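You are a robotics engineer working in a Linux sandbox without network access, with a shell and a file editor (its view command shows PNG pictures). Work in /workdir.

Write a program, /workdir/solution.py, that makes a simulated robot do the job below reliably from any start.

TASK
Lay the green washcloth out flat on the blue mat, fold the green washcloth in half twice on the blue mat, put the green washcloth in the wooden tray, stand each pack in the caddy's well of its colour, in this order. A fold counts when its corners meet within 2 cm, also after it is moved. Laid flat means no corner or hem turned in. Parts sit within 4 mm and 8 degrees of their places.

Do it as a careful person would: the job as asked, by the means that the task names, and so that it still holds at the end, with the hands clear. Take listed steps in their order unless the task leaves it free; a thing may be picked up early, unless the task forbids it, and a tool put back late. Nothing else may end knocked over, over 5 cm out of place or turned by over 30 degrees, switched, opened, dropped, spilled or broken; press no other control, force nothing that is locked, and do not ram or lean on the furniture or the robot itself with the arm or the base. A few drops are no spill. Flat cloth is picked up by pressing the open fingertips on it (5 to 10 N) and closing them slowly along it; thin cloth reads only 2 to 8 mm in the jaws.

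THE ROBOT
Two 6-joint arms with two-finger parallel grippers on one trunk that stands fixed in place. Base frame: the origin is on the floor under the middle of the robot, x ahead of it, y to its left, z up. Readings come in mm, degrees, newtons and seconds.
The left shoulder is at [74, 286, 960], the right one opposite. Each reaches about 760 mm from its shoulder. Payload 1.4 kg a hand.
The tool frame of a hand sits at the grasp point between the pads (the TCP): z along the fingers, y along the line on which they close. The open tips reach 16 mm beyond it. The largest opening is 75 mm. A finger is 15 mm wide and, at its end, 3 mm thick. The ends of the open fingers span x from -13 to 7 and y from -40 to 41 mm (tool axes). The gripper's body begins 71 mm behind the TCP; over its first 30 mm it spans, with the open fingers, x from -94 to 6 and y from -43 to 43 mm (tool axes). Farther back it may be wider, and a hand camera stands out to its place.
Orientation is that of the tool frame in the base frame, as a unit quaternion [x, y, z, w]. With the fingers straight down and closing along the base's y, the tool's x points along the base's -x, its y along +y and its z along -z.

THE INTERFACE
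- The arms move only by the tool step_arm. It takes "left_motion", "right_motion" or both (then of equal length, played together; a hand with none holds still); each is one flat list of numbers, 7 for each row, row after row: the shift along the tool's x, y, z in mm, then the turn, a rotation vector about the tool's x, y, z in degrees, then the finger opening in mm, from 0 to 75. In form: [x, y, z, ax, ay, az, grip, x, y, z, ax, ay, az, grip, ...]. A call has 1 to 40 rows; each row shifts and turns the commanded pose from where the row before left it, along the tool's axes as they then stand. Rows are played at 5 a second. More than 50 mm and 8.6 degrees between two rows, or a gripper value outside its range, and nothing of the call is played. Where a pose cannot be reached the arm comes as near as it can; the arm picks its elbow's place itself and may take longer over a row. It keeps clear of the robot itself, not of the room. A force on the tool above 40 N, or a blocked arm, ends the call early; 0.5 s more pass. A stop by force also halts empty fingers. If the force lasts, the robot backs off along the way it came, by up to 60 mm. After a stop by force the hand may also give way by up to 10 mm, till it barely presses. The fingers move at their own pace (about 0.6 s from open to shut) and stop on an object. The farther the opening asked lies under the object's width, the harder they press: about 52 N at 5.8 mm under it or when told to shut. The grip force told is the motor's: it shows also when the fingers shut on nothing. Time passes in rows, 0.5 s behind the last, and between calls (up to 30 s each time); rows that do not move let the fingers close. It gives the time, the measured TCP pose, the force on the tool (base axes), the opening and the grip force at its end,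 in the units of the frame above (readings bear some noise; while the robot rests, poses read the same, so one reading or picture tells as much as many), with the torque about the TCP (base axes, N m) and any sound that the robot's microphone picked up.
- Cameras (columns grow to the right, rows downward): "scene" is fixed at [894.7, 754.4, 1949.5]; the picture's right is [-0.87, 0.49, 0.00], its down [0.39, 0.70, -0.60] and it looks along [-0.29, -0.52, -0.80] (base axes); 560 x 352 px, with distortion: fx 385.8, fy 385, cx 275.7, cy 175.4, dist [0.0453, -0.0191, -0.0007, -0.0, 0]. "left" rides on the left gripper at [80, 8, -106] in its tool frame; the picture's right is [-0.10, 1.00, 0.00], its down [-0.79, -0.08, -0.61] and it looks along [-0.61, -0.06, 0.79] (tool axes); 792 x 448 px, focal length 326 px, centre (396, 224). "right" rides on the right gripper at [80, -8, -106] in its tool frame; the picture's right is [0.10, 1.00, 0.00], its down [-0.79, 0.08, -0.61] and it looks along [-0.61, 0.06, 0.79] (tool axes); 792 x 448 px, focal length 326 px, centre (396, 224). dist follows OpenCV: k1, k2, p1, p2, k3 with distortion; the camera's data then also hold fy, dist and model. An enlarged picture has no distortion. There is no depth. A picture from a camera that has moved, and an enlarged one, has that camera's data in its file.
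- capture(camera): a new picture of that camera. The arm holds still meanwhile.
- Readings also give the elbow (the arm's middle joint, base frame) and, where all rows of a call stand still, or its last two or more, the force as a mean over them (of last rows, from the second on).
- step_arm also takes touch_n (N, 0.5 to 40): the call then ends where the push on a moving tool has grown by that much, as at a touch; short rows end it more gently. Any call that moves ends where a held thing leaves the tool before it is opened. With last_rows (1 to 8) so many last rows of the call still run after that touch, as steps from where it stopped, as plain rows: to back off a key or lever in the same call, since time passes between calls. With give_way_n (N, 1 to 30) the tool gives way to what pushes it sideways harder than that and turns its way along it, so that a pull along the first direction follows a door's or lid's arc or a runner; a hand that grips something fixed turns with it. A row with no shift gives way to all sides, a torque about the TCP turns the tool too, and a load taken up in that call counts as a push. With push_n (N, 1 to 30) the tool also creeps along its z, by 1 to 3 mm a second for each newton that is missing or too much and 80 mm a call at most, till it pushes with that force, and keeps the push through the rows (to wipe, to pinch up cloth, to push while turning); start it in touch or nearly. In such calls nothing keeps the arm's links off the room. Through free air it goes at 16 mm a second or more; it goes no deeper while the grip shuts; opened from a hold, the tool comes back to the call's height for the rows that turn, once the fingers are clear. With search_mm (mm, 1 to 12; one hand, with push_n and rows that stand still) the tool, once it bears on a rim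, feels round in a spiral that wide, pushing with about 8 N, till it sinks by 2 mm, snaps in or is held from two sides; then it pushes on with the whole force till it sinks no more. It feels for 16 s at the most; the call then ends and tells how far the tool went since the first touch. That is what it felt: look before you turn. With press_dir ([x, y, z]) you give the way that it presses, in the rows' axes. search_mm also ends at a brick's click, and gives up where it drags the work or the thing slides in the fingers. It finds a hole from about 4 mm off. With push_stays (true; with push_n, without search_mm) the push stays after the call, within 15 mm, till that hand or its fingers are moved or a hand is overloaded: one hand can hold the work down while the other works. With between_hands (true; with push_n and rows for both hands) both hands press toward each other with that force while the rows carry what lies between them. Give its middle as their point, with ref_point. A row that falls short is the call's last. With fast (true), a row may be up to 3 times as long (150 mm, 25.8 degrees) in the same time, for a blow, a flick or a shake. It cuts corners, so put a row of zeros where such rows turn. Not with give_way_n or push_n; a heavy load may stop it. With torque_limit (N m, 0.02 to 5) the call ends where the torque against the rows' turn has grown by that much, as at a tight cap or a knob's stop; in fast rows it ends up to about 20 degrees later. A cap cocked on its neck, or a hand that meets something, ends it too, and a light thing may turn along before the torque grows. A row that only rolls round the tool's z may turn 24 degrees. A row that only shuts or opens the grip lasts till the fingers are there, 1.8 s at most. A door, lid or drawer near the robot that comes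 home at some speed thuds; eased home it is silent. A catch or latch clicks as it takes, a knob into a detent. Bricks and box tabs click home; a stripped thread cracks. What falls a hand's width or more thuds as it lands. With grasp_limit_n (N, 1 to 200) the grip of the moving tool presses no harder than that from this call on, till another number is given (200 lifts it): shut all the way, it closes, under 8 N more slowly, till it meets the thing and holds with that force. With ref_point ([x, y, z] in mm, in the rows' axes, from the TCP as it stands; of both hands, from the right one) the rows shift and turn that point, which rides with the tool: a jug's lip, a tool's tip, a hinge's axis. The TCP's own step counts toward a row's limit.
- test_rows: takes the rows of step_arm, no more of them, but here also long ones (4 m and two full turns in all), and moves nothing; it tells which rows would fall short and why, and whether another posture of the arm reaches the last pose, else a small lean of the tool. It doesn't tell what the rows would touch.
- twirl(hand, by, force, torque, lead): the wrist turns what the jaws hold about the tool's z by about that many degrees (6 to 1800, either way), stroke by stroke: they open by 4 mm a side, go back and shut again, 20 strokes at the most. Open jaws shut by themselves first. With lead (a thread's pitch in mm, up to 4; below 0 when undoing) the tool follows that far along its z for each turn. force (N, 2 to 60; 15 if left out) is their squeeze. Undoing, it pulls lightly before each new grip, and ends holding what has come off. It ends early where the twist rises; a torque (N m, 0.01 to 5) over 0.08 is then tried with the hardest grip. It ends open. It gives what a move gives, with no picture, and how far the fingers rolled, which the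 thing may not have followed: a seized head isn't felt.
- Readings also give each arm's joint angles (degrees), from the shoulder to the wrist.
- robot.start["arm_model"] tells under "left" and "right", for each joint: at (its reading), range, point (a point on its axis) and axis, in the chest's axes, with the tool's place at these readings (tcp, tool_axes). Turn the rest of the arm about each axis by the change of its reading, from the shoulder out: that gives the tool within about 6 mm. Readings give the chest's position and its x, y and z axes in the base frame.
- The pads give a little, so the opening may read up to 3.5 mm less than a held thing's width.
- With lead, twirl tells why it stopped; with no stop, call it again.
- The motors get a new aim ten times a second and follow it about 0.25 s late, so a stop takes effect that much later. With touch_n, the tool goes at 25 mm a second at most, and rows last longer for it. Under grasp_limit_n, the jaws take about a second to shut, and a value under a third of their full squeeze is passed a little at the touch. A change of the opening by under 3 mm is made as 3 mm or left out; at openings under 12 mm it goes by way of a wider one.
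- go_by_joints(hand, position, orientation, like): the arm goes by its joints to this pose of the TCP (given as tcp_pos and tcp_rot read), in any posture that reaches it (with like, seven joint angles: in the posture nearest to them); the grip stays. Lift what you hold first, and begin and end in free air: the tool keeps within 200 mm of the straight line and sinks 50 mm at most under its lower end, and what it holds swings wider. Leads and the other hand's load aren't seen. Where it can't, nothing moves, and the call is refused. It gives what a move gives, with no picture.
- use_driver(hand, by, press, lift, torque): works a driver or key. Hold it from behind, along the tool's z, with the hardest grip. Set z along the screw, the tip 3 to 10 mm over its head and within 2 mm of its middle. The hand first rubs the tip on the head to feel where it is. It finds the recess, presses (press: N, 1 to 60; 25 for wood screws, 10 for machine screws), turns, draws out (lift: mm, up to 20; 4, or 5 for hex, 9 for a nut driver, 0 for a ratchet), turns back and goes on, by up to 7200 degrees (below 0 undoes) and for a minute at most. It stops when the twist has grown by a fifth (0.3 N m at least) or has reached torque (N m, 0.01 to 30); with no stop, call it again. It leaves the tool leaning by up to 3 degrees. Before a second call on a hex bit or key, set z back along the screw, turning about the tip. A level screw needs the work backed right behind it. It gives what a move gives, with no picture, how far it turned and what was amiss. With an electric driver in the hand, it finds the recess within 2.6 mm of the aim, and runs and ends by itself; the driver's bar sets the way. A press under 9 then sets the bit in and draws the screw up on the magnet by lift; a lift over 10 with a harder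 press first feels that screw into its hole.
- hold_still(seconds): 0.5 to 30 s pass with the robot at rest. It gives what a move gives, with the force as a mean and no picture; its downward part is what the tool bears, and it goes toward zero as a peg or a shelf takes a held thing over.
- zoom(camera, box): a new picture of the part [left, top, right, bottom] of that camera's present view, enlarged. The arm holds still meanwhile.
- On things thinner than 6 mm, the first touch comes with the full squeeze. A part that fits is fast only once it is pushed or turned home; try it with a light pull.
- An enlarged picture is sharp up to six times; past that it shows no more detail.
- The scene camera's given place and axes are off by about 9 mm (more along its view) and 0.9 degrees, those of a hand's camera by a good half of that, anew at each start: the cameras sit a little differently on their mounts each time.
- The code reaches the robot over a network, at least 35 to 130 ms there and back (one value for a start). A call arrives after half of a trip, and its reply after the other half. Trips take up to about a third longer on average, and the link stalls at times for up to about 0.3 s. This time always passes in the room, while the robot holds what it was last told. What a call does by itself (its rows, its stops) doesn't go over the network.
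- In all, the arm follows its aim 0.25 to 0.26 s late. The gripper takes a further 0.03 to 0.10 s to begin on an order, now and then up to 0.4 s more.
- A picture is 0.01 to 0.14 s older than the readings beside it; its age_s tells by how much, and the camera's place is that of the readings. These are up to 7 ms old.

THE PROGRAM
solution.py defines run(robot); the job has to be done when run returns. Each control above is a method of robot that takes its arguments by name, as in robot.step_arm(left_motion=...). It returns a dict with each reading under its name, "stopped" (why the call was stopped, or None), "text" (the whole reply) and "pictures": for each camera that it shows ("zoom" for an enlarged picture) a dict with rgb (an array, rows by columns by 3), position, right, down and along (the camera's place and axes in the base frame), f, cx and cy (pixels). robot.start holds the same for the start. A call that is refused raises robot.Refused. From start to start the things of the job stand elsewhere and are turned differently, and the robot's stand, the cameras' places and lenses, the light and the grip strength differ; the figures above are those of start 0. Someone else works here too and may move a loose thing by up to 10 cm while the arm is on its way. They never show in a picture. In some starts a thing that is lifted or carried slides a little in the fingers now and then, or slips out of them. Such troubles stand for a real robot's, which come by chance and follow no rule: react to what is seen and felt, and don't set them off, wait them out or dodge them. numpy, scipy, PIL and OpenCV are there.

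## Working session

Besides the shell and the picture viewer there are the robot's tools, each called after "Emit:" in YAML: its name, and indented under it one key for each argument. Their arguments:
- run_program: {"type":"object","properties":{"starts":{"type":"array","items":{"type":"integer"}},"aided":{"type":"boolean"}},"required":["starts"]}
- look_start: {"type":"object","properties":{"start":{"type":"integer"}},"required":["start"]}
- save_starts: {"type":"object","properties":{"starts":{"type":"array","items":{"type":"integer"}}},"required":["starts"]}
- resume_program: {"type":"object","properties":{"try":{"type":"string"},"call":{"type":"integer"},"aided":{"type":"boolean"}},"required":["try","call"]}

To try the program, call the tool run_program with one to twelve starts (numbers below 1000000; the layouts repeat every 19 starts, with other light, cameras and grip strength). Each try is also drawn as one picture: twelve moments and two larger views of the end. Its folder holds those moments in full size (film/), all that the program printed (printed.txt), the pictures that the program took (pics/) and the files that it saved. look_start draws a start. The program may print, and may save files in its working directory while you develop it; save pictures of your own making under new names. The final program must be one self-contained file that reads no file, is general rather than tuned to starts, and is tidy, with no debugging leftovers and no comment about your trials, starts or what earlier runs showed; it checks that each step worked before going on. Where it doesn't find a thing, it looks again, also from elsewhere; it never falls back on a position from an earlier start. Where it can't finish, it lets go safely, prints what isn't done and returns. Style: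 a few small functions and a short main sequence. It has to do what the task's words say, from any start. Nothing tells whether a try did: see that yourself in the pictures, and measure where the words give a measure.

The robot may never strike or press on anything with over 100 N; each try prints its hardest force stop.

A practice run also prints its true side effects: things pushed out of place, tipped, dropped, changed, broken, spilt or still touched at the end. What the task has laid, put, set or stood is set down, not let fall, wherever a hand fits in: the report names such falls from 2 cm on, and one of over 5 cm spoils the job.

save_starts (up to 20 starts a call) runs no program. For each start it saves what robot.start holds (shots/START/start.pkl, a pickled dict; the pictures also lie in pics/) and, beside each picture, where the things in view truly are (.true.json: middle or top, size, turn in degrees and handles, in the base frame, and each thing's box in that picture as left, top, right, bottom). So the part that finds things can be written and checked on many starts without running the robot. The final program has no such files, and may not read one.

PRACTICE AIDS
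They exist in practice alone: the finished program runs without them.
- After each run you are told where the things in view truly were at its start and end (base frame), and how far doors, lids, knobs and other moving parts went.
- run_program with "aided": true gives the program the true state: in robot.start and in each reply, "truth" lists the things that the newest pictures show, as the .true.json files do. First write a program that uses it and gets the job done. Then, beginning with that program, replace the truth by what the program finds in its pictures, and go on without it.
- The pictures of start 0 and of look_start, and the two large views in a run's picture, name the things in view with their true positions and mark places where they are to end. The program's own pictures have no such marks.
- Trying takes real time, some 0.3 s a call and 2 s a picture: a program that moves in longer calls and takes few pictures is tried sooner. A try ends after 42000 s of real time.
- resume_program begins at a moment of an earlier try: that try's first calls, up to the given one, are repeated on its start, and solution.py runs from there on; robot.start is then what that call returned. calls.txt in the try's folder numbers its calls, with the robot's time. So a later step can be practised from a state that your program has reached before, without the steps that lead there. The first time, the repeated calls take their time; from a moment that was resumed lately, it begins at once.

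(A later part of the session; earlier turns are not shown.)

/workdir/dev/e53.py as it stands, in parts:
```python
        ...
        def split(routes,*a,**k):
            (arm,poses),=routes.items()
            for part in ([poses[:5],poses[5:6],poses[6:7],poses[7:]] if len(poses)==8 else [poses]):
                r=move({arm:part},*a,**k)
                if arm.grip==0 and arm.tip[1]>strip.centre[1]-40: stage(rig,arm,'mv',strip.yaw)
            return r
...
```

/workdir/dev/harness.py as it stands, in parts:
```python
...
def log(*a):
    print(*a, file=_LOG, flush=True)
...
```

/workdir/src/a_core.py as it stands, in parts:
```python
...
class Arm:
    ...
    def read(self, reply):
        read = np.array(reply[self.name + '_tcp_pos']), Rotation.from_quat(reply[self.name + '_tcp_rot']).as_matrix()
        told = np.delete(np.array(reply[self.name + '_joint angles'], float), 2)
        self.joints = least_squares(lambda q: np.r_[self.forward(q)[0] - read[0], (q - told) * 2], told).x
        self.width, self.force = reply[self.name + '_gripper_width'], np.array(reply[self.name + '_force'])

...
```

```bash
cd /workdir; cat > /tmp/a.py <<'E'
import glob,re,collections
S=collections.defaultdict(list)
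for d in sorted(glob.glob('runs/1[012]*')+glob.glob('runs/09*')+glob.glob('runs/08*')):
    try: L=open(d+'/log.txt').read().split('\n')
    except: continue
    st=''
    for l in L:
        if l.startswith('CHECKPOINT'): st=re.sub(r'\d','',l.split()[1])
        if l.startswith('PINCH'):
            for a,o,w in eval(l[6:].replace('np.float64','')): S[(st if o>=44 else 'narrow',round(o/4)*4)].append(w)
for k in sorted(S):
    if len(S[k])>3: print(k,len(S[k]),sorted(collections.Counter(round(w*2)/2 for w in S[k]).items()))
E
python3 /tmp/a.py; grep -hE 'TEST|PINCH|JOB' runs/072*/log.txt | cut -c1-150 | head -30; cat dev/o_tips.py; sed -n 1,93p src/c_sight.py
```

```text
('fold_again', 56) 59 [(4.0, 1), (5.0, 1), (5.5, 2), (6.0, 7), (6.5, 20), (7.0, 11), (7.5, 7), (8.0, 9), (8.5, 1)]
('fold_once', 48) 138 [(2.5, 1), (3.0, 11), (3.5, 29), (4.0, 55), (4.5, 18), (5.0, 15), (5.5, 1), (6.0, 6), (6.5, 2)]
('into_tray', 76) 51 [(5.0, 1), (7.0, 2), (7.5, 9), (8.0, 10), (8.5, 12), (9.0, 10), (9.5, 3), (10.0, 1), (10.5, 2), (11.0, 1)]
('lay_flat', 48) 336 [(0.5, 1), (2.5, 7), (3.0, 14), (3.5, 45), (4.0, 136), (4.5, 44), (5.0, 25), (5.5, 4), (6.0, 13), (6.5, 11), (7.0, 15), (7.5, 8), (8.0, 7), (8.5, 5), (10.0, 1)]
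('narrow', 24) 19 [(0.0, 3), (2.0, 1), (2.5, 2), (3.0, 1), (3.5, 2), (4.0, 2), (4.5, 2), (5.0, 2), (5.5, 1), (6.0, 1), (7.0, 1), (8.0, 1)]
('narrow', 28) 4 [(2.5, 2), (5.0, 1), (7.5, 1)]
('narrow', 32) 154 [(0.0, 27), (2.0, 7), (2.5, 8), (3.0, 11), (3.5, 35), (4.0, 30), (4.5, 15), (5.0, 5), (5.5, 4), (6.0, 6), (6.5, 1), (7.0, 4), (8.0, 1)]
('narrow', 36) 27 [(0.0, 3), (0.5, 1), (1.5, 1), (2.0, 1), (2.5, 1), (3.0, 5), (3.5, 5), (4.0, 5), (4.5, 2), (5.0, 1), (7.5, 2)]
('narrow', 40) 10 [(0.0, 2), (2.0, 1), (2.5, 1), (3.5, 2), (4.0, 1), (5.5, 1), (8.5, 1), (11.5, 1)]
JOB [[18, 34, 2], [24, 34, 2], [30, 36, 2], [36, 40, 2], [44, 46, 2], [24, 22, 2], [30, 26, 2]]
exec(open('/workdir/dev/lib.py').read())
import re
def tips_of(view,corner,inward,reach=4,sharp=128):
    cloth=is_cloth(view); c=outlines(cloth,300)[0]
    c=sharpen_outline(c,cv2.GaussianBlur(cloth.astype(float),(0,0),1),2)[0]
    s=Shape(view.on_level(c,TABLE+8)[:,:2],(),())
    a=s.angles(reach); local=(s.outline-corner)@turn('z',heading(inward))[:2,:2]
    k=(a<sharp)&(norm(local)<40)
    return local[k],a[k],local
ims=[]
for run in sorted(r for p in sys.argv[1:] for r in glob.glob('runs/'+p)):
    L=open(run+'/log.txt').read().split('\n'); P=pic_of(run); rig=rig_of(run)
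    for j,l in enumerate(L):
        if l.startswith('CHECKPOINT into_tray'):
            i=next((i for i in range(j,len(L)) if L[i].startswith('realign')),None)
            if i is None: continue
            k=int(re.search(r'#(\d+)',L[i-1])[1]); t=[x for x in L[:j] if x.startswith('TRUE')][-1]
            C=np.array(eval(re.search(r'\[\[.*?\]\]',t)[0]),float); C=C[np.argsort(C[:,2])]
            yaw=float(re.search(r'yaw (\S+)',L[i])[1]); corner=np.array(eval(re.search(r'\) (\[.*?\]) 100',L[i])[1])); inward=toward(yaw-45)
            v=run_view(P[k],rig.left,75); T,a,local=tips_of(v,corner,inward); W=(C[:,:2]-corner)@turn('z',yaw-45)[:2,:2]
            print(run[5:].ljust(12),'sp',t.split()[-1].rjust(2),'anti %2.0f'%np.ptp(W[:,1]),W[:,1].round().astype(int),'seen %2.0f'%(np.ptp(T[:,1]) if len(T) else -1),T[:,1].round().astype(int),a.round().astype(int))
# ---------------------------------------------------------------- looking at the table

def covered_by(view, parts, margin):
    """The pixels within the hulls of sets of points."""
    mask = np.zeros(view.rgb.shape[:2], np.uint8)
    for part in parts:
        cv2.fillConvexPoly(mask, cv2.convexHull(np.clip(view.pixels(part), -9000, 9000).astype(np.int32)), 1)
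    return morph(mask, cv2.MORPH_DILATE, 2 * margin + 1)


def hidden_by_hand(view, margin=6):
    """The pixels that the camera's own hand may cover."""
    if not hasattr(view, 'arm'):
        return np.zeros(view.rgb.shape[:2], bool)
    place, axes = view.arm.camera_mount(view.arm.errors)
    fingers, body = hand_shape(view.width)
    parts = (*np.split(fingers, 2), body[body[:, 2] > -95])
    return covered_by(view, [view.place + (part - place) @ axes @ view.axes.T for part in parts], margin)


def find_wall(rig, views):
    """The pale blue wall on the robot's right stands where the table's warm colour ends."""
    grid = level_grid(rig.mat[:2] + [-120, -800], rig.mat[:2] + [300, -200], 4.0, TABLE)
    warmth = []
    for view in views:
        red, blue = (sample(view.rgb[..., k], view.pixels(grid)) + 1 for k in (0, 2))
        warmth.append(np.ma.array(np.log(red / blue), mask=~seen_on(view, ~hidden_by_hand(view), grid)))
    profile = np.ma.median(np.ma.concatenate(warmth), 0)
    cool, warm = np.percentile(profile.compressed(), [15, 85])
    gain = np.cumsum((profile - 0.65 * cool - 0.35 * warm).filled(0))
    rig.wall = Block([0, grid[0, gain.argmin(), 1] - 1000], 3000, (4000, 2000))


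def viewpoint(rig, arm, point, yaw, distance):
    """A steep view of a point from a heading, with the point clear of the fingers; None if out of reach."""
    for tilt, nearer in itertools.product((0, 5, -5, 10, -10, 15, -15, 20, -20, 25, 30, 35), (1, 0.88)):
        R = facing(yaw, tilt)
        pose = point - facing(yaw, tilt + 22)[:, 2] * distance * nearer - R @ arm.mount[0], R
        if (arm.reaches(pose, 5) and pose[0][0] > 190 and pose[0][2] > 900 and arm.side * pose[0][1] > -60
                and clearance(pose, 0, []) > 40 and rig.wall_room(arm, pose, 0) > 40):
            return pose
    return None


def viewpoints(rig, arm, point, count, distance):
    """Views of a point from headings that lie far apart, the nearest to the hand first."""
    found = [viewpoint(rig, arm, point, arm.bearing(point) + off, distance) for off in range(-75, 76, 15)]
    found = [pose for pose in found if pose]
    found = [pose for pose in found if tilt_of(pose[1]) < min(tilt_of(R) for _, R in found) + 16]
    picks = np.linspace(0, len(found) - 1, count) if count > 1 else [(len(found) - 1) / 2]
    found = [found[k] for k in np.unique(np.round(picks).astype(int))] if found else []
    turns = [norm(arm.readings_for(pose) - arm.joints) for pose in found]
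    return found[::-1] if turns and turns[-1] < turns[0] else found


def survey(rig, arm, point, count=2, distance=470.0):
    views, arm.grip = [], 0.0
    for pose in viewpoints(rig, arm, point, count, distance):
        rig.swing({arm: pose})
        views.append(rig.look(arm))
    return views


def blank_view(arm, pose, width=0.0):
    view = View({'rgb': np.zeros((*PICTURE[::-1], 3), np.uint8), **arm.lens}, arm.camera_pose(pose))
    view.arm, view.width = arm, width
    return view


def shows(arm, pose, point):
    view = blank_view(arm, pose)
    return view.inside(view.pixels(point), 40)


def close_look(rig, arm, points):
    """An enlarged picture that holds the points, or the plain one where they fill it."""
    pixels = blank_view(arm, arm.pose).pixels(points)
    low, high = pixels.min(0), pixels.max(0)
    size = PICTURE * np.clip(((high - low) / PICTURE).max(), 1 / 6, 1)
    corner = np.clip((low + high - size) / 2, 0, PICTURE - size)
    return rig.look(arm, None if size[0] > 0.7 * PICTURE[0] else [*corner, *(corner + size)])


def climb(score, start, steps, rounds=4):
    """The parameters near the start that score best, by ever finer grids; score takes rows of parameters."""
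    pattern = np.array(list(itertools.product((0, -1, 1, -2, 2)[:5 if len(start) < 4 else 3], repeat=len(start))))
    best, steps = np.array(start, float), np.array(steps, float)
    for _ in range(rounds):
        scores = score(best + pattern * steps)
        best, steps = best + pattern[scores.argmax()] * steps, steps * (0.5 if len(start) < 4 else 0.7)
    return best, scores.max()
```

```bash
cd /workdir && wc -l src/*.py && cat src/i_main.py
```

```text
   425 src/a_core.py
   181 src/b_calib.py
    86 src/c_room.py
    93 src/c_sight.py
   144 src/d_pinch.py
   226 src/e_clothsight.py
   450 src/f_cloth.py
   223 src/g_packsight.py
   326 src/h_packs.py
    29 src/i_main.py
  2183 total
# ---------------------------------------------------------------- the job

def stand_down(rig):
    """Set down on the mat whatever a hand still holds, and take both hands out of the way."""
    for arm in rig.arms:
        if holds(arm) and rig.mat is not None:
            above = at(on_mat(rig, np.array([400, 100 * arm.side]), 100), PACKS_TOP + 90), arm.aim[1]
            rig.move({arm: [lifted(arm, arm.aim, above[0][2])]}, 18)
            rig.swing({arm: above}, 25)
            rig.move({arm: [(at(above[0], TABLE + 25), above[1])]}, 10, touch_n=8)
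            let_go(rig, [arm], min(75.0, arm.width + 25))
        rig.move({arm: [lifted(arm, arm.aim, PACKS_TOP + 50)]}, 18)
        rig.swing({arm: parked(arm)})


def run(robot):
    rig = Rig(robot)
    undone = ['fold the washcloth and put it in the tray', 'stand the packs in their wells']
    try:
        views = calibrate(rig)
        find_wall(rig, views)
        see_tray(rig, views)
        put_cloth_away(rig)
        undone.pop(0)
        stand_packs(rig)
        print('All done.')
    except (GiveUp, robot.Refused) as trouble:
        print(f'Not done: {"; ".join(undone)} ({trouble}).')
    stand_down(rig)
```

```bash
cd /workdir && cat src/f_cloth.py
```

```text
# ---------------------------------------------------------------- laying the cloth flat

CORNER_INSET, HEM_SPAN = 22.0, 192.0
HANGING = [(280, 285), (305, 262)]      # the held hem's way, as (distance from its last place, height)
LAYING = [(255, 220), (140, 120), (55, 46), (15, 20), (15, 10)]


def flat_place(rig):
    return on_mat(rig, np.array([417, max(10, rig.mat[1] - 5)]), CLOTH + np.array([16, 40]))


def is_square(cloth):
    tips = cloth.tips()
    sides, diagonals = (norm(tips - np.roll(tips, k, 0)) for k in (1, 2))
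    return cloth.area > 0.965 * CLOTH ** 2 and sides.min() > CLOTH - 18 and diagonals.min() > 1.35 * CLOTH


def lies_flat(rig, cloth):
    """Whether the cloth is a whole square, laid where and how the folds need it."""
    return (is_square(cloth) and abs(cloth.yaw - rig.mat[2]) < 9 and norm(cloth.centre - flat_place(rig)) < 40
            and off_mat(rig, cloth.outline) < 0)


def off_mat(rig, points):
    """How far the farthest of the points lies beyond the mat's edge."""
    return (np.abs((points - rig.mat[:2]) @ turn('z', rig.mat[2])[:2, :2]) - MAT_SIZE / 2).max()


def both_hands(rig, points, way, width):
    """How awkward it is for the hands to pinch a left and a right point, infinite if they cannot, and their spots."""
    yaw = heading(points[0] - points[1]) - 90
    effort, spots = abs(yaw) / 3, {}
    if abs(yaw) > 62 or points[:, 0].min() < rig.mat[0] - MAT_SIZE[0] / 2 - 15:
        return np.inf, None
    for arm, point in zip(rig.arms, points):
        R = leaning(arm, point, PINCH_HEIGHTS, yaw - 10 * arm.side * way, most=45)
        if R is None or clearance(tip_pose(point, TABLE, R), width, cloth_blocks(rig)) < 9:
            return np.inf, None
        effort, spots[arm] = effort + 0.6 * tilt_of(R), (point, R)
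    return effort, spots


def hem_spots(rig, corners, way):
    """The same for the corners of the near (way is 1) or the far (-1) hem."""
    yaw = heading(corners[0] - corners[1]) - 90
    return both_hands(rig, corners + 15 * way * toward(yaw) + np.outer([-10, 10], toward(yaw + 90)), way, 48)


def hem_doubt(cloth, first, last):
    """How unlike a whole hem the outline is from one of its corners to another; infinite if it cannot be one."""
    (i, _, blunt), (j, _, blunter) = first, last
    hem = np.roll(cloth.outline, -i, 0)[:(j - i) % len(cloth.outline) + 1]
    axes = turn('z', heading(hem[-1] - hem[0]))[:2, :2]
    chord, bow = norm(hem[-1] - hem[0]), np.abs((hem - hem[0]) @ axes[:, 1]).max()
    sticks_out = np.abs((cloth.outline - (hem[0] + hem[-1]) / 2) @ axes[:, 0]).max() - CLOTH / 2
    if 236 < 2 * len(hem) < 285 and chord > 220 and bow < 30 and sticks_out < 32 and max(blunt, blunter) < 70:
        return blunt + blunter + bow + 2 * max(0, sticks_out - 8)
    return np.inf


def hem_plans(rig, cloth):
    """Hems that lie open along the outline, as (cost, their left and right corner, way)."""
    for first, last in itertools.permutations(cloth.corners(), 2):
        doubt, corners = hem_doubt(cloth, first, last), cloth.outline[[first[0], last[0]]]
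        way = 1 if corners[0, 1] > corners[1, 1] else -1
        if doubt < np.inf:
            yield doubt + hem_spots(rig, corners[::way], way)[0], corners[::way], way


def take_hem(rig, corners, way):
    """Pinch both corners of a hem after a close look at each; tells whether both hands hold."""
    yaw, spots = heading(corners[0] - corners[1]) - 90, hem_spots(rig, corners, way)[1]
    if spots is None:
        return False
    hover(rig, spots, 48)
    for arm, corner in zip(rig.arms, corners):
        seen = free_corner(rig.look(arm), yaw + arm.side * (90 + 45 * way), corner, 45)
        if seen is not None:
            spots[arm] = spots[arm][0] + seen - corner, spots[arm][1]
    return pinch(rig, spots, corners.mean(0)) or set_down(rig, rig.arms)


def hang_up(rig, span, way, place, stops=(), rest=6):
    """Lift what both hands hold to over a place, turning it square to the mat."""
    left, right = (arm.tip[:2] for arm in rig.arms)
    start, turned, yaw = (left + right) / 2, heading(left - right) - 90, rig.mat[2]
    lift = [(start + (place - start) * part, turned + wrap(yaw - turned) * part, 70 + 215 * part) for part in np.linspace(0, 1, 5)]
    return carry_hem(rig, span, way, lift + list(stops), rest=rest)


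def spread_out(rig, way, span=HEM_SPAN, hanging=False):
    """Let the cloth hang still from both hands, and lay it on the mat by drawing it after them."""
    trail, yaw = way * toward(rig.mat[2]), rig.mat[2]
    hem = flat_place(rig) - trail * CLOTH / 2 + toward(yaw + 90) * max(0, span - HEM_SPAN) / 2
    hang, lay = ([(hem + trail * out, yaw, up) for out, up in stops] for stops in (HANGING, LAYING))
    hung = carry_hem(rig, span, way, hang, rest=6) if hanging else hang_up(rig, span, way, hem + 150 * trail, hang)
    if not (hung and carry_hem(rig, span, way, lay, 30)):
        return set_down(rig, rig.arms)
    let_go(rig, rig.arms, 40, hem)
    return True


def stretch_plans(rig, cloth):
    """Pairs of far-apart corners to stretch a folded cloth by, as (cost, left and right point, spots or None)."""
    for first, last in itertools.combinations(cloth.corners(), 2):
        points = np.array(sorted((cloth.outline[k] + 34 * inward for k, inward, _ in (first, last)), key=lambda p: -p[1]))
        if norm(points[0] - points[1]) > 168:
            doubt = min(hem_doubt(cloth, first, last), hem_doubt(cloth, last, first),
                        170 + first[2] + last[2] - 0.3 * norm(points[0] - points[1]))
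            effort, spots = both_hands(rig, points, 1, NARROW)
            yield doubt + min(effort, 70), points, spots


def stretch(rig, spots):
    """Take the top layer at two spots, pull it taut in the air, shake it out and lay it down."""
    hover(rig, spots, NARROW)
    if not pinch_top(rig, spots):
        return set_down(rig, rig.arms)
    span, yaw = norm(rig.left.tip - rig.right.tip), rig.mat[2]
    place = np.array([370, flat_place(rig)[1] + 25])
    held = hang_up(rig, span, 1, place, rest=2)
    while held and span < 310 and (rig.right.force - rig.left.force)[:2] @ toward(yaw + 90) < 10:
        span += 15
        held = carry_hem(rig, span, 1, [(place, yaw, 285)], rest=2)
    span = max(168, span - 15)
    shake = [(place + side * toward(yaw), yaw, 285) for side in (40, -40) * 4]
    return held and carry_hem(rig, span, 1, shake, 44) and spread_out(rig, 1, span, True) or set_down(rig, rig.arms)


def prospect(rig, centre, goal):
    """The effort of taking a near hem once the cloth has been drawn to a goal, where it trails as a square, more or less."""
    efforts = []
    for shift, turned in (([0, 0], 0), ([-20, 0], 7), ([20, 0], -7), ([0, -20], -7), ([0, 20], 7)):
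        axis = heading(goal - centre) + turned
        square = rectangle(goal + shift - 150 * toward(axis), (CLOTH, CLOTH), axis + 45)
        to_tray = norm(np.linspace(square, np.roll(square, 1, 0), 5) - rig.tray.centre).min()
        effort = min(hem_spots(rig, square[[k - 1, k]], 1)[0] for k in range(4))
        efforts.append(min(effort, 100) + 0.5 * max(0, 0.6 * TRAY - to_tray))
    return np.mean(efforts)


def is_stack(cloth):
    return 0.8 * cloth.size.prod() < cloth.area < 0.6 * CLOTH ** 2


def grips_on(rig, cloth):
    """Where to pinch the cloth, as (point, the way inward, doubt, opening); a narrow pinch takes a stack's top layer alone."""
    if is_stack(cloth):     # its free corners are nearest to the left arm
        inwards = [toward(cloth.yaw + angle) for angle in (45, 135, -135, -45)]
        return [(tip + 38 * inward, inward, 0.3 * norm(tip - rig.left.base[:2]), NARROW) for tip, inward in zip(cloth.tips(), inwards)]
    return ([(cloth.outline[k] + CORNER_INSET * inward, inward, blunt, 50) for k, inward, blunt in cloth.corners()]
            + [(p + 25 * unit(cloth.centre - p), unit(cloth.centre - p), 130, 50) for p in cloth.outline[::40]])


def drag_plans(rig, cloth):
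    """Ways to draw the cloth out by a corner, onto the mat or back off it, as (cost, hand, spot, opening, last pose)."""
    blocks = cloth_blocks(rig)
    goals = [rig.mat[:2] + offset for offset in itertools.product(range(-150, 181, 30), range(-120, 91, 30))]
    goals = [(goal, prospect(rig, cloth.centre, goal)) for goal in goals if 280 < goal[0] < 640]
    goals = sorted(goals, key=lambda goal: goal[1])[:24] + [(np.array([max(340, rig.mat[0] - 110), rig.mat[1] + 400]), 90)]
    for (point, inward, blunt, width), arm in itertools.product(grips_on(rig, cloth), rig.arms):
        for awkward, R in hand_poses(arm, point, PINCH_HEIGHTS, heading(inward), blocks, width, 45, 180)[:1]:
            for goal, dearer in goals:
                against = abs(wrap(heading(goal - point) - heading(point - cloth.centre)))
                cost = blunt + dearer + 0.3 * against + max(0, against - 80) + 0.4 * max(0, 320 - norm(goal - point))
                yaw = yaw_of(R) + np.clip(wrap(heading(cloth.centre - goal) - heading(inward)), -45, 45)
                for later, last in hand_poses(arm, goal, [TABLE + 12], yaw, blocks, 30, 90)[:1]:
                    later += 3 * max(0, tilt_of(last) - 36)
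                    yield cost + 0.6 * awkward + 0.3 * later, arm, (point, R), width, tip_pose(goal, TABLE + 28, last)


def drag(rig, arm, spot, width, last, high):
    """Draw the cloth low over the table, where it springs open as it trails; a stack is first hung up."""
    hover(rig, {arm: spot}, width)
    if not (pinch_top if width == NARROW else pinch)(rig, {arm: spot}):
        return set_down(rig, [arm])
    point, R = spot
    way = np.linspace(at(point, TRAY_TOP), at(last[0], TRAY_TOP), 30)
    high = high or min(block.distance(way).min() for block in cloth_blocks(rig)[1:]) < 25
    if not (rig.move({arm: [tip_pose(point, TABLE + (240 if high else 28), R)]}) and rig.swing({arm: last}, 25, 0)):
        return set_down(rig, [arm])
    rig.move({arm: [shifted(arm.aim, -UP * 16)]}, rest=1)
    let_go(rig, [arm])
    return True


def lay_flat(rig):
    """Draw or stretch the cloth open until a hem can be taken, and lay it out by that; gives its outline."""
    chance, tried = np.random.default_rng(0), []

    def cheapest(plans):
        return min((plan for plan in plans if plan[0] < np.inf), default=None,
                   key=lambda plan: plan[0] + chance.normal(0, min(4 * len(tried), 20)))

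    def repeated(count, *kinds):
        return sum(kind in kinds for kind in tried[-count:]) == count

    while len(tried) < 30:
        cloth = see_cloth(rig)
        share, slid = cloth.area / CLOTH ** 2, tried[-1:] == ['slide']
        if lies_flat(rig, cloth):
            return cloth
        hems = hem_plans(rig, cloth) if share > 0.6 and not repeated(6 if share > 0.9 else 4, 1, -1) else ()
        hem = cheapest((cost + 80 * (tried[-1:] == [way]), corners, way) for cost, corners, way in hems)
        pairs = stretch_plans(rig, cloth) if (tried or is_stack(cloth)) and not repeated(3, 'stretch') else ()
        pair = cheapest(plan for plan in pairs if plan[-1] or not slid)
        if is_square(cloth) and not slid and slide(rig, cloth, flat_place(rig), rig.mat[2] - cloth.yaw):
            tried.append('slide')
        elif hem:
            tried.append(hem[-1])
            take_hem(rig, *hem[1:]) and spread_out(rig, hem[-1])
        elif pair and pair[-1]:
            tried.append('stretch')
            stretch(rig, pair[-1])
        elif pair and slide(rig, cloth, flat_place(rig), wrap(90 - heading(pair[1][0] - pair[1][1]), 180)):
            tried.append('slide')
        else:
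            tried.append('drag')
            plan = cheapest(drag_plans(rig, cloth))
            plan and drag(rig, *plan[1:], high=len(tried) > 1 and share < 0.6 or is_stack(cloth))
    raise GiveUp('the washcloth could not be laid flat')


# ---------------------------------------------------------------- folding it and putting it away

PEEKS = [(115, 100), (92, 82)], [(72, 70)], [(58, 63)]      # the held hem's way back, with a look after each part
TOP_LAYER_SHIFT = 6.5       # leftward; the second fold takes it up
SQUEEZE_TILT, LAYING_TILT = 18, 30      # an upright hand shears the pad's layers, a flatter one misses the lowest
PAD_INSET, PAD_OPENING = 22.0, 44
FLAP_GRIP, FLAP_FOOT, FLAP_RISE, FLAP_OPENING = np.array([38.0, 19]), np.array([44.0, -38.5]), 78.0, 58


def fold_once(rig, cloth):
    """Hang the cloth up by its near corners, lay its free half away from the robot and bring them back onto the free hem."""
    yaw = cloth.yaw
    if not take_hem(rig, cloth.tips()[[3, 0]], 1):
        return False
    left, right = (arm.tip[:2] for arm in rig.arms)
    hem = (left + right) / 2

    def carry(*stops, toe=1, step=25.0):
        return carry_hem(rig, norm(left - right), toe, [(hem + out * toward(yaw), yaw, up) for out, up in stops], step)

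    carry((5, 120))
    for toe, stops in itertools.product((1, -2.5, -1, -2.5), PEEKS):
        if stops is PEEKS[0]:       # a corner may turn under as it lands; it hangs otherwise from hands turned outward
            carry((-25, 270), (-20, 240), (35, 197), (105, 135), toe=toe)
        if not carry(*stops):
            return set_down(rig, rig.arms)
        free = free_hem(rig, yaw)
        if free and (free[0] - hem) @ toward(yaw) < 75:
            break
    else:
        return spread_out(rig, 1) and False
    hem, yaw = free
    carry((36, 48))
    hem, yaw = free_hem(rig, yaw) or free
    hem = hem + TOP_LAYER_SHIFT * toward(yaw + 90)
    carry((16, 30), (4.5, 14), step=12)
    rig.settle(rig.arms, 1.5, 1)
    let_go(rig, rig.arms, 40, hem)
    return True


def free_hem(rig, yaw):
    """The middle and the heading of the hem that lies under the two hands; None unless both its corners show."""
    left = free_corner(rig.look(rig.left), yaw + 135, rig.left.tip, 130)
    right = None if left is None else free_corner(rig.look(rig.right), yaw - 135, rig.right.tip, 130)
    if right is not None and -6 < norm(left - right) - CLOTH < 10:
        return (left + right) / 2, heading(left - right) - 90
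    return None


def flap_plan(rig, right, left):
    """The better hand to carry a strip's near right corner onto its near left: (cost, hand, first spot, last spot)."""
    yaw, plans = heading(left - right) - 90, [(np.inf, None, None, None)]
    axes = turn('z', yaw)[:2, :2]
    for arm in rig.arms:
        start, goal = right + axes @ FLAP_GRIP, left + axes @ FLAP_FOOT
        first = leaning(arm, start, PINCH_HEIGHTS, yaw, most=48, roll=7)      # the outer finger reaches down to the mat
        pitch = 0 if first is None else max(0, int(np.degrees(np.arcsin(abs(first[2, 0])))) - 4)      # pitching drags the lower half
        last = leaning(arm, goal, (TABLE + 15, TABLE + 100), yaw, pitch, 48, roll=-50)
        spots = (start, first), (goal, last)
        if all(R is not None and clearance(tip_pose(p, TABLE + 15, R), FLAP_OPENING, cloth_blocks(rig)) > 4 for p, R in spots):
            plans.append((max(72 * abs(first[2, 0]), 93 * abs(last[2, 0])) + 8 * (arm is rig.right), arm, *spots))
    return min(plans, key=lambda plan: plan[0])


def strip_places(rig, strip):
    """Where on the mat the strip could lie for its fold, as (cost, centre, yaw)."""
    for x, y, yaw in itertools.product(range(-140, 41, 20), range(-20, 41, 12), range(-30, 31, 10)):
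        box = rectangle(rig.mat[:2] + [x, y], strip.size, yaw)
        if off_mat(rig, box) < -6:
            effort = 12 + 0.05 * norm(box.mean(0) - strip.centre) + 0.2 * abs(yaw - strip.yaw)
            yield flap_plan(rig, box[0], box[3])[0] + effort, box.mean(0), yaw


def take_flap(rig, arm, strip, spot):
    """Pinch the strip's right end after a close look at it; tells whether both its layers are held."""
    hover(rig, {arm: spot}, FLAP_OPENING)
    fit = realign(strip, rig.look(arm), strip.squared(-135), 100)
    held = fit is not None and pinch(rig, {arm: (spot[0] + fit[:2], spot[1])}, strip.centre) and arm.width > ONE_HELD
    return held or set_down(rig, [arm])


def fold_again(rig, strip):
    """Carry the strip's right end over to its left, leaning the hand so that the flap springs open flat."""
    right, left = strip.squared(-135), strip.squared(135)
    cost, arm, spot, end = flap_plan(rig, right, left)
    cost = np.inf if off_mat(rig, strip.outline) > 2 else cost
    if cost > 26:
        better, centre, yaw = min(strip_places(rig, strip), key=lambda place: place[0])
        if better < cost and slide(rig, strip, centre, yaw - strip.yaw):
            return False
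    if arm is None or not take_flap(rig, arm, strip, spot):
        return False
    first, (goal, last) = spot[1], end
    foot = goal - left + 14 * toward(strip.yaw) * (toward(strip.yaw) @ (last - first)[:2, 2])      # pitching swings the flap's end
    start = arm.tip[:2]

    def arc(parts, moved):
        poses, turned = [], turn('z', moved[2])
        for part in parts:
            R = turned @ between((start, first), (start, last), part)[1]
            point = start + (left + moved[:2] + turned[:2, :2] @ foot - start) * (1 - np.cos(np.pi * part)) / 2
            poses.append((at(point, TABLE + 18 + FLAP_RISE * np.sin(np.pi * part)) - R @ TIP, R))
        return rig.move({arm: poses}, 15, rest=1) and holds(arm)

    if not arc(np.linspace(0.1, 0.8, 8), at(15 * unit(right - left), 0)):
        return set_down(rig, [arm])
    moved = np.zeros(3)
    for look in range(4):       # the lower half may slide a little with each move of the flap
        fit = realign(strip, rig.look(arm), left, 100, moved)
        change, moved = (0, moved) if fit is None else (norm((fit - moved)[:2]), fit)
        if look and change < 3:
            break
        arc([0.91], moved)
    arc([1], moved)
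    rig.settle([arm], 1.5, 1)
    slip_out(rig, arm, 36)
    return True


def tray_plans(rig, arm):
    """Ways to end with the pad inside the tray, as (cost, the way from the held corner across the pad, last pose)."""
    tray, blocks = rig.tray, cloth_blocks(rig)
    for off, nearer, z in itertools.product(range(-45, 46, 5), (0, 12, 24), range(2, 42, 6)):
        yaw = arm.bearing(tray.centre) + off
        middle = tray.centre - toward(arm.bearing(tray.centre)) * nearer
        corners = (rectangle(middle, (120, 120), yaw + 45) - tray.centre) @ turn('z', tray.yaw)[:2, :2]
        room, point = TRAY / 2 - 5 - np.abs(corners).max(), middle - toward(yaw) * (85 - PAD_INSET)
        R = leaning(arm, point, [TRAY_FLOOR + z], yaw, LAYING_TILT, 62) if room > 8 else None
        if R is not None and clearance(tip_pose(point, TRAY_FLOOR + z, R), PAD_OPENING, blocks) > 6:
            yield 1.2 * z + 0.6 * tilt_of(R) - room + 0.1 * abs(off), toward(yaw), tip_pose(point, TRAY_FLOOR + z, R)


def nearest_in_reach(arm, pose, most_tilt):
    for back in range(0, 300, 8):
        nearer = shifted(pose, -back * at(toward(arm.bearing(pose[0])), 0))
        R = leaning(arm, nearer[0] + nearer[1] @ TIP, [nearer[0][2]], yaw_of(pose[1]), int(tilt_of(pose[1])), most_tilt)
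        if R is not None:
            return tip_pose(nearer[0] + nearer[1] @ TIP, nearer[0][2], R)
    return pose


def view_corners(rig, pad):
    """Hover over where the cloth's four corners lie: that place, the hand's orientation and how far left each visible tip is."""
    arm, inward, corner = rig.left, toward(pad.yaw - 45), pad.squared(135)
    corner = corner + inward * ((pad.tip(pad.yaw + 135) - corner) @ inward)
    for lean in sorted(range(0, 40, 3), key=lambda lean: abs(lean - SQUEEZE_TILT)):
        spot = corner + PAD_INSET * inward, facing(pad.yaw - 45, lean)
        poses = [tip_pose(spot[0], z, spot[1]) for z in PINCH_HEIGHTS]
        if all(arm.reaches(pose) and clearance(pose, 75, cloth_blocks(rig)) > 9 for pose in poses):
            hover(rig, {arm: spot}, 75)
            tips = tips_near(close_look(rig, arm, ring(corner, 48, TABLE + 8)), corner, 36)
            return corner, spot[1], (tips - corner) @ toward(pad.yaw + 45)
    return None


def take_pad(rig, arm, pad):
    """Squeeze the cloth's four corners and lift them; tells whether all of them came along."""
    corner, R, tips = view_corners(rig, pad)
    fit, inward = realign(pad, rig.look(arm), corner, 100), toward(pad.yaw - 45)
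    corner = corner + np.clip(min(tips, default=-7) + 4, -12, 4) * toward(pad.yaw + 45)     # the lowest corner lies rightmost
    point = corner + PAD_INSET * inward
    if fit is None or norm(fit[:2]) > 20 or not pinch(rig, {arm: (point, R)}, layers=4):
        return set_down(rig, [arm])
    rig.move({arm: [tip_pose(point, TABLE + 50, R)]}, 15, rest=1)
    view = rig.look(arm)
    if not holds(arm) or sample(is_cloth(view), view.pixels(ring(corner + 14 * inward, 8, ONE_LAYER[0]))).mean() > 0.3:
        rig.move({arm: [tip_pose(point, TABLE + 5, R)]}, 10)
        let_go(rig, [arm], PAD_OPENING)
        return False
    return rig.move({arm: [tip_pose(point + 50 * inward, TABLE + 215, R)]}, 15)


def into_tray(rig, pad):
    """Carry the pad by its four corners, and lay it in the tray by drawing it back."""
    arm = rig.left
    see_tray(rig)
    plan = min(tray_plans(rig, arm), key=lambda plan: plan[0], default=None)
    if plan is None:
        raise GiveUp('the wooden tray is out of reach')
    _, across, last = plan
    if not take_pad(rig, arm, pad):
        return False
    lay = [nearest_in_reach(arm, shifted(last, at(across * out, up)), 66) for out, up in ((130, 200), (130, 115), (50, 35))]
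    if not (holds(arm) and rig.swing({arm: lay[0]}, 20) and holds(arm)
            and rig.move({arm: lay[1:] + [last]}, 15, rest=1)):
        return set_down(rig, [arm])
    arm.grip = arm.width
    rig.set_grip([arm], PAD_OPENING, rows=10)
    above = shifted(last, UP * 70)
    rig.move({arm: [shifted(last, UP * 12 - 15 * last[1][:, 2]), shifted(above, -30 * last[1][:, 2])]}, 12)
    arm.grip = 0.0
    rig.move({arm: [above, tip_pose(last[0] + last[1] @ TIP, TRAY_FLOOR + 10, last[1]), above]}, 10)      # smooths the ridge that the fingers left
    return True


def is_strip(rig, cloth):
    return cloth.fills([115, 240], [150, 288], 32) and cloth.area > 0.488 * CLOTH ** 2


def is_pad(rig, cloth):
    """Whether the cloth is folded twice, within reach, and with its corners together."""
    seen = cloth.fills(115, 158, 28) and view_corners(rig, cloth)
    return bool(seen) and max(seen[2], default=0) - min(seen[2], default=0) < 17.5 and is_smooth(rig.look(rig.left), cloth)


def is_in_tray(rig, cloth):
    """Whether the pad lies in the tray, with no layer left behind to widen it."""
    return cloth.fills(112, 165, 45) and cloth.size.prod() < 146 ** 2 and norm(cloth.centre - rig.tray.centre) < 50


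def put_cloth_away(rig):
    """Lay the cloth flat, fold it twice and put it in the tray; a step that fails is repeated, or all is begun anew."""
    steps = (fold_once, fold_again, into_tray)
    states = ((lies_flat, ONE_LAYER), (is_strip, TWO_LAYERS), (is_pad, FOUR_LAYERS), (is_in_tray, FOUR_LAYERS))
    done, cloth = 0, lay_flat(rig)
    for _ in range(24):
        went = steps[done](rig, cloth)
        done += went
        cloth = see_cloth(rig, states[done][1])
        if not states[done][0](rig, cloth):
            done, cloth = 0, lay_flat(rig)
        if done == len(steps):
            return
    raise GiveUp('the washcloth could not be folded and put in the tray')
```

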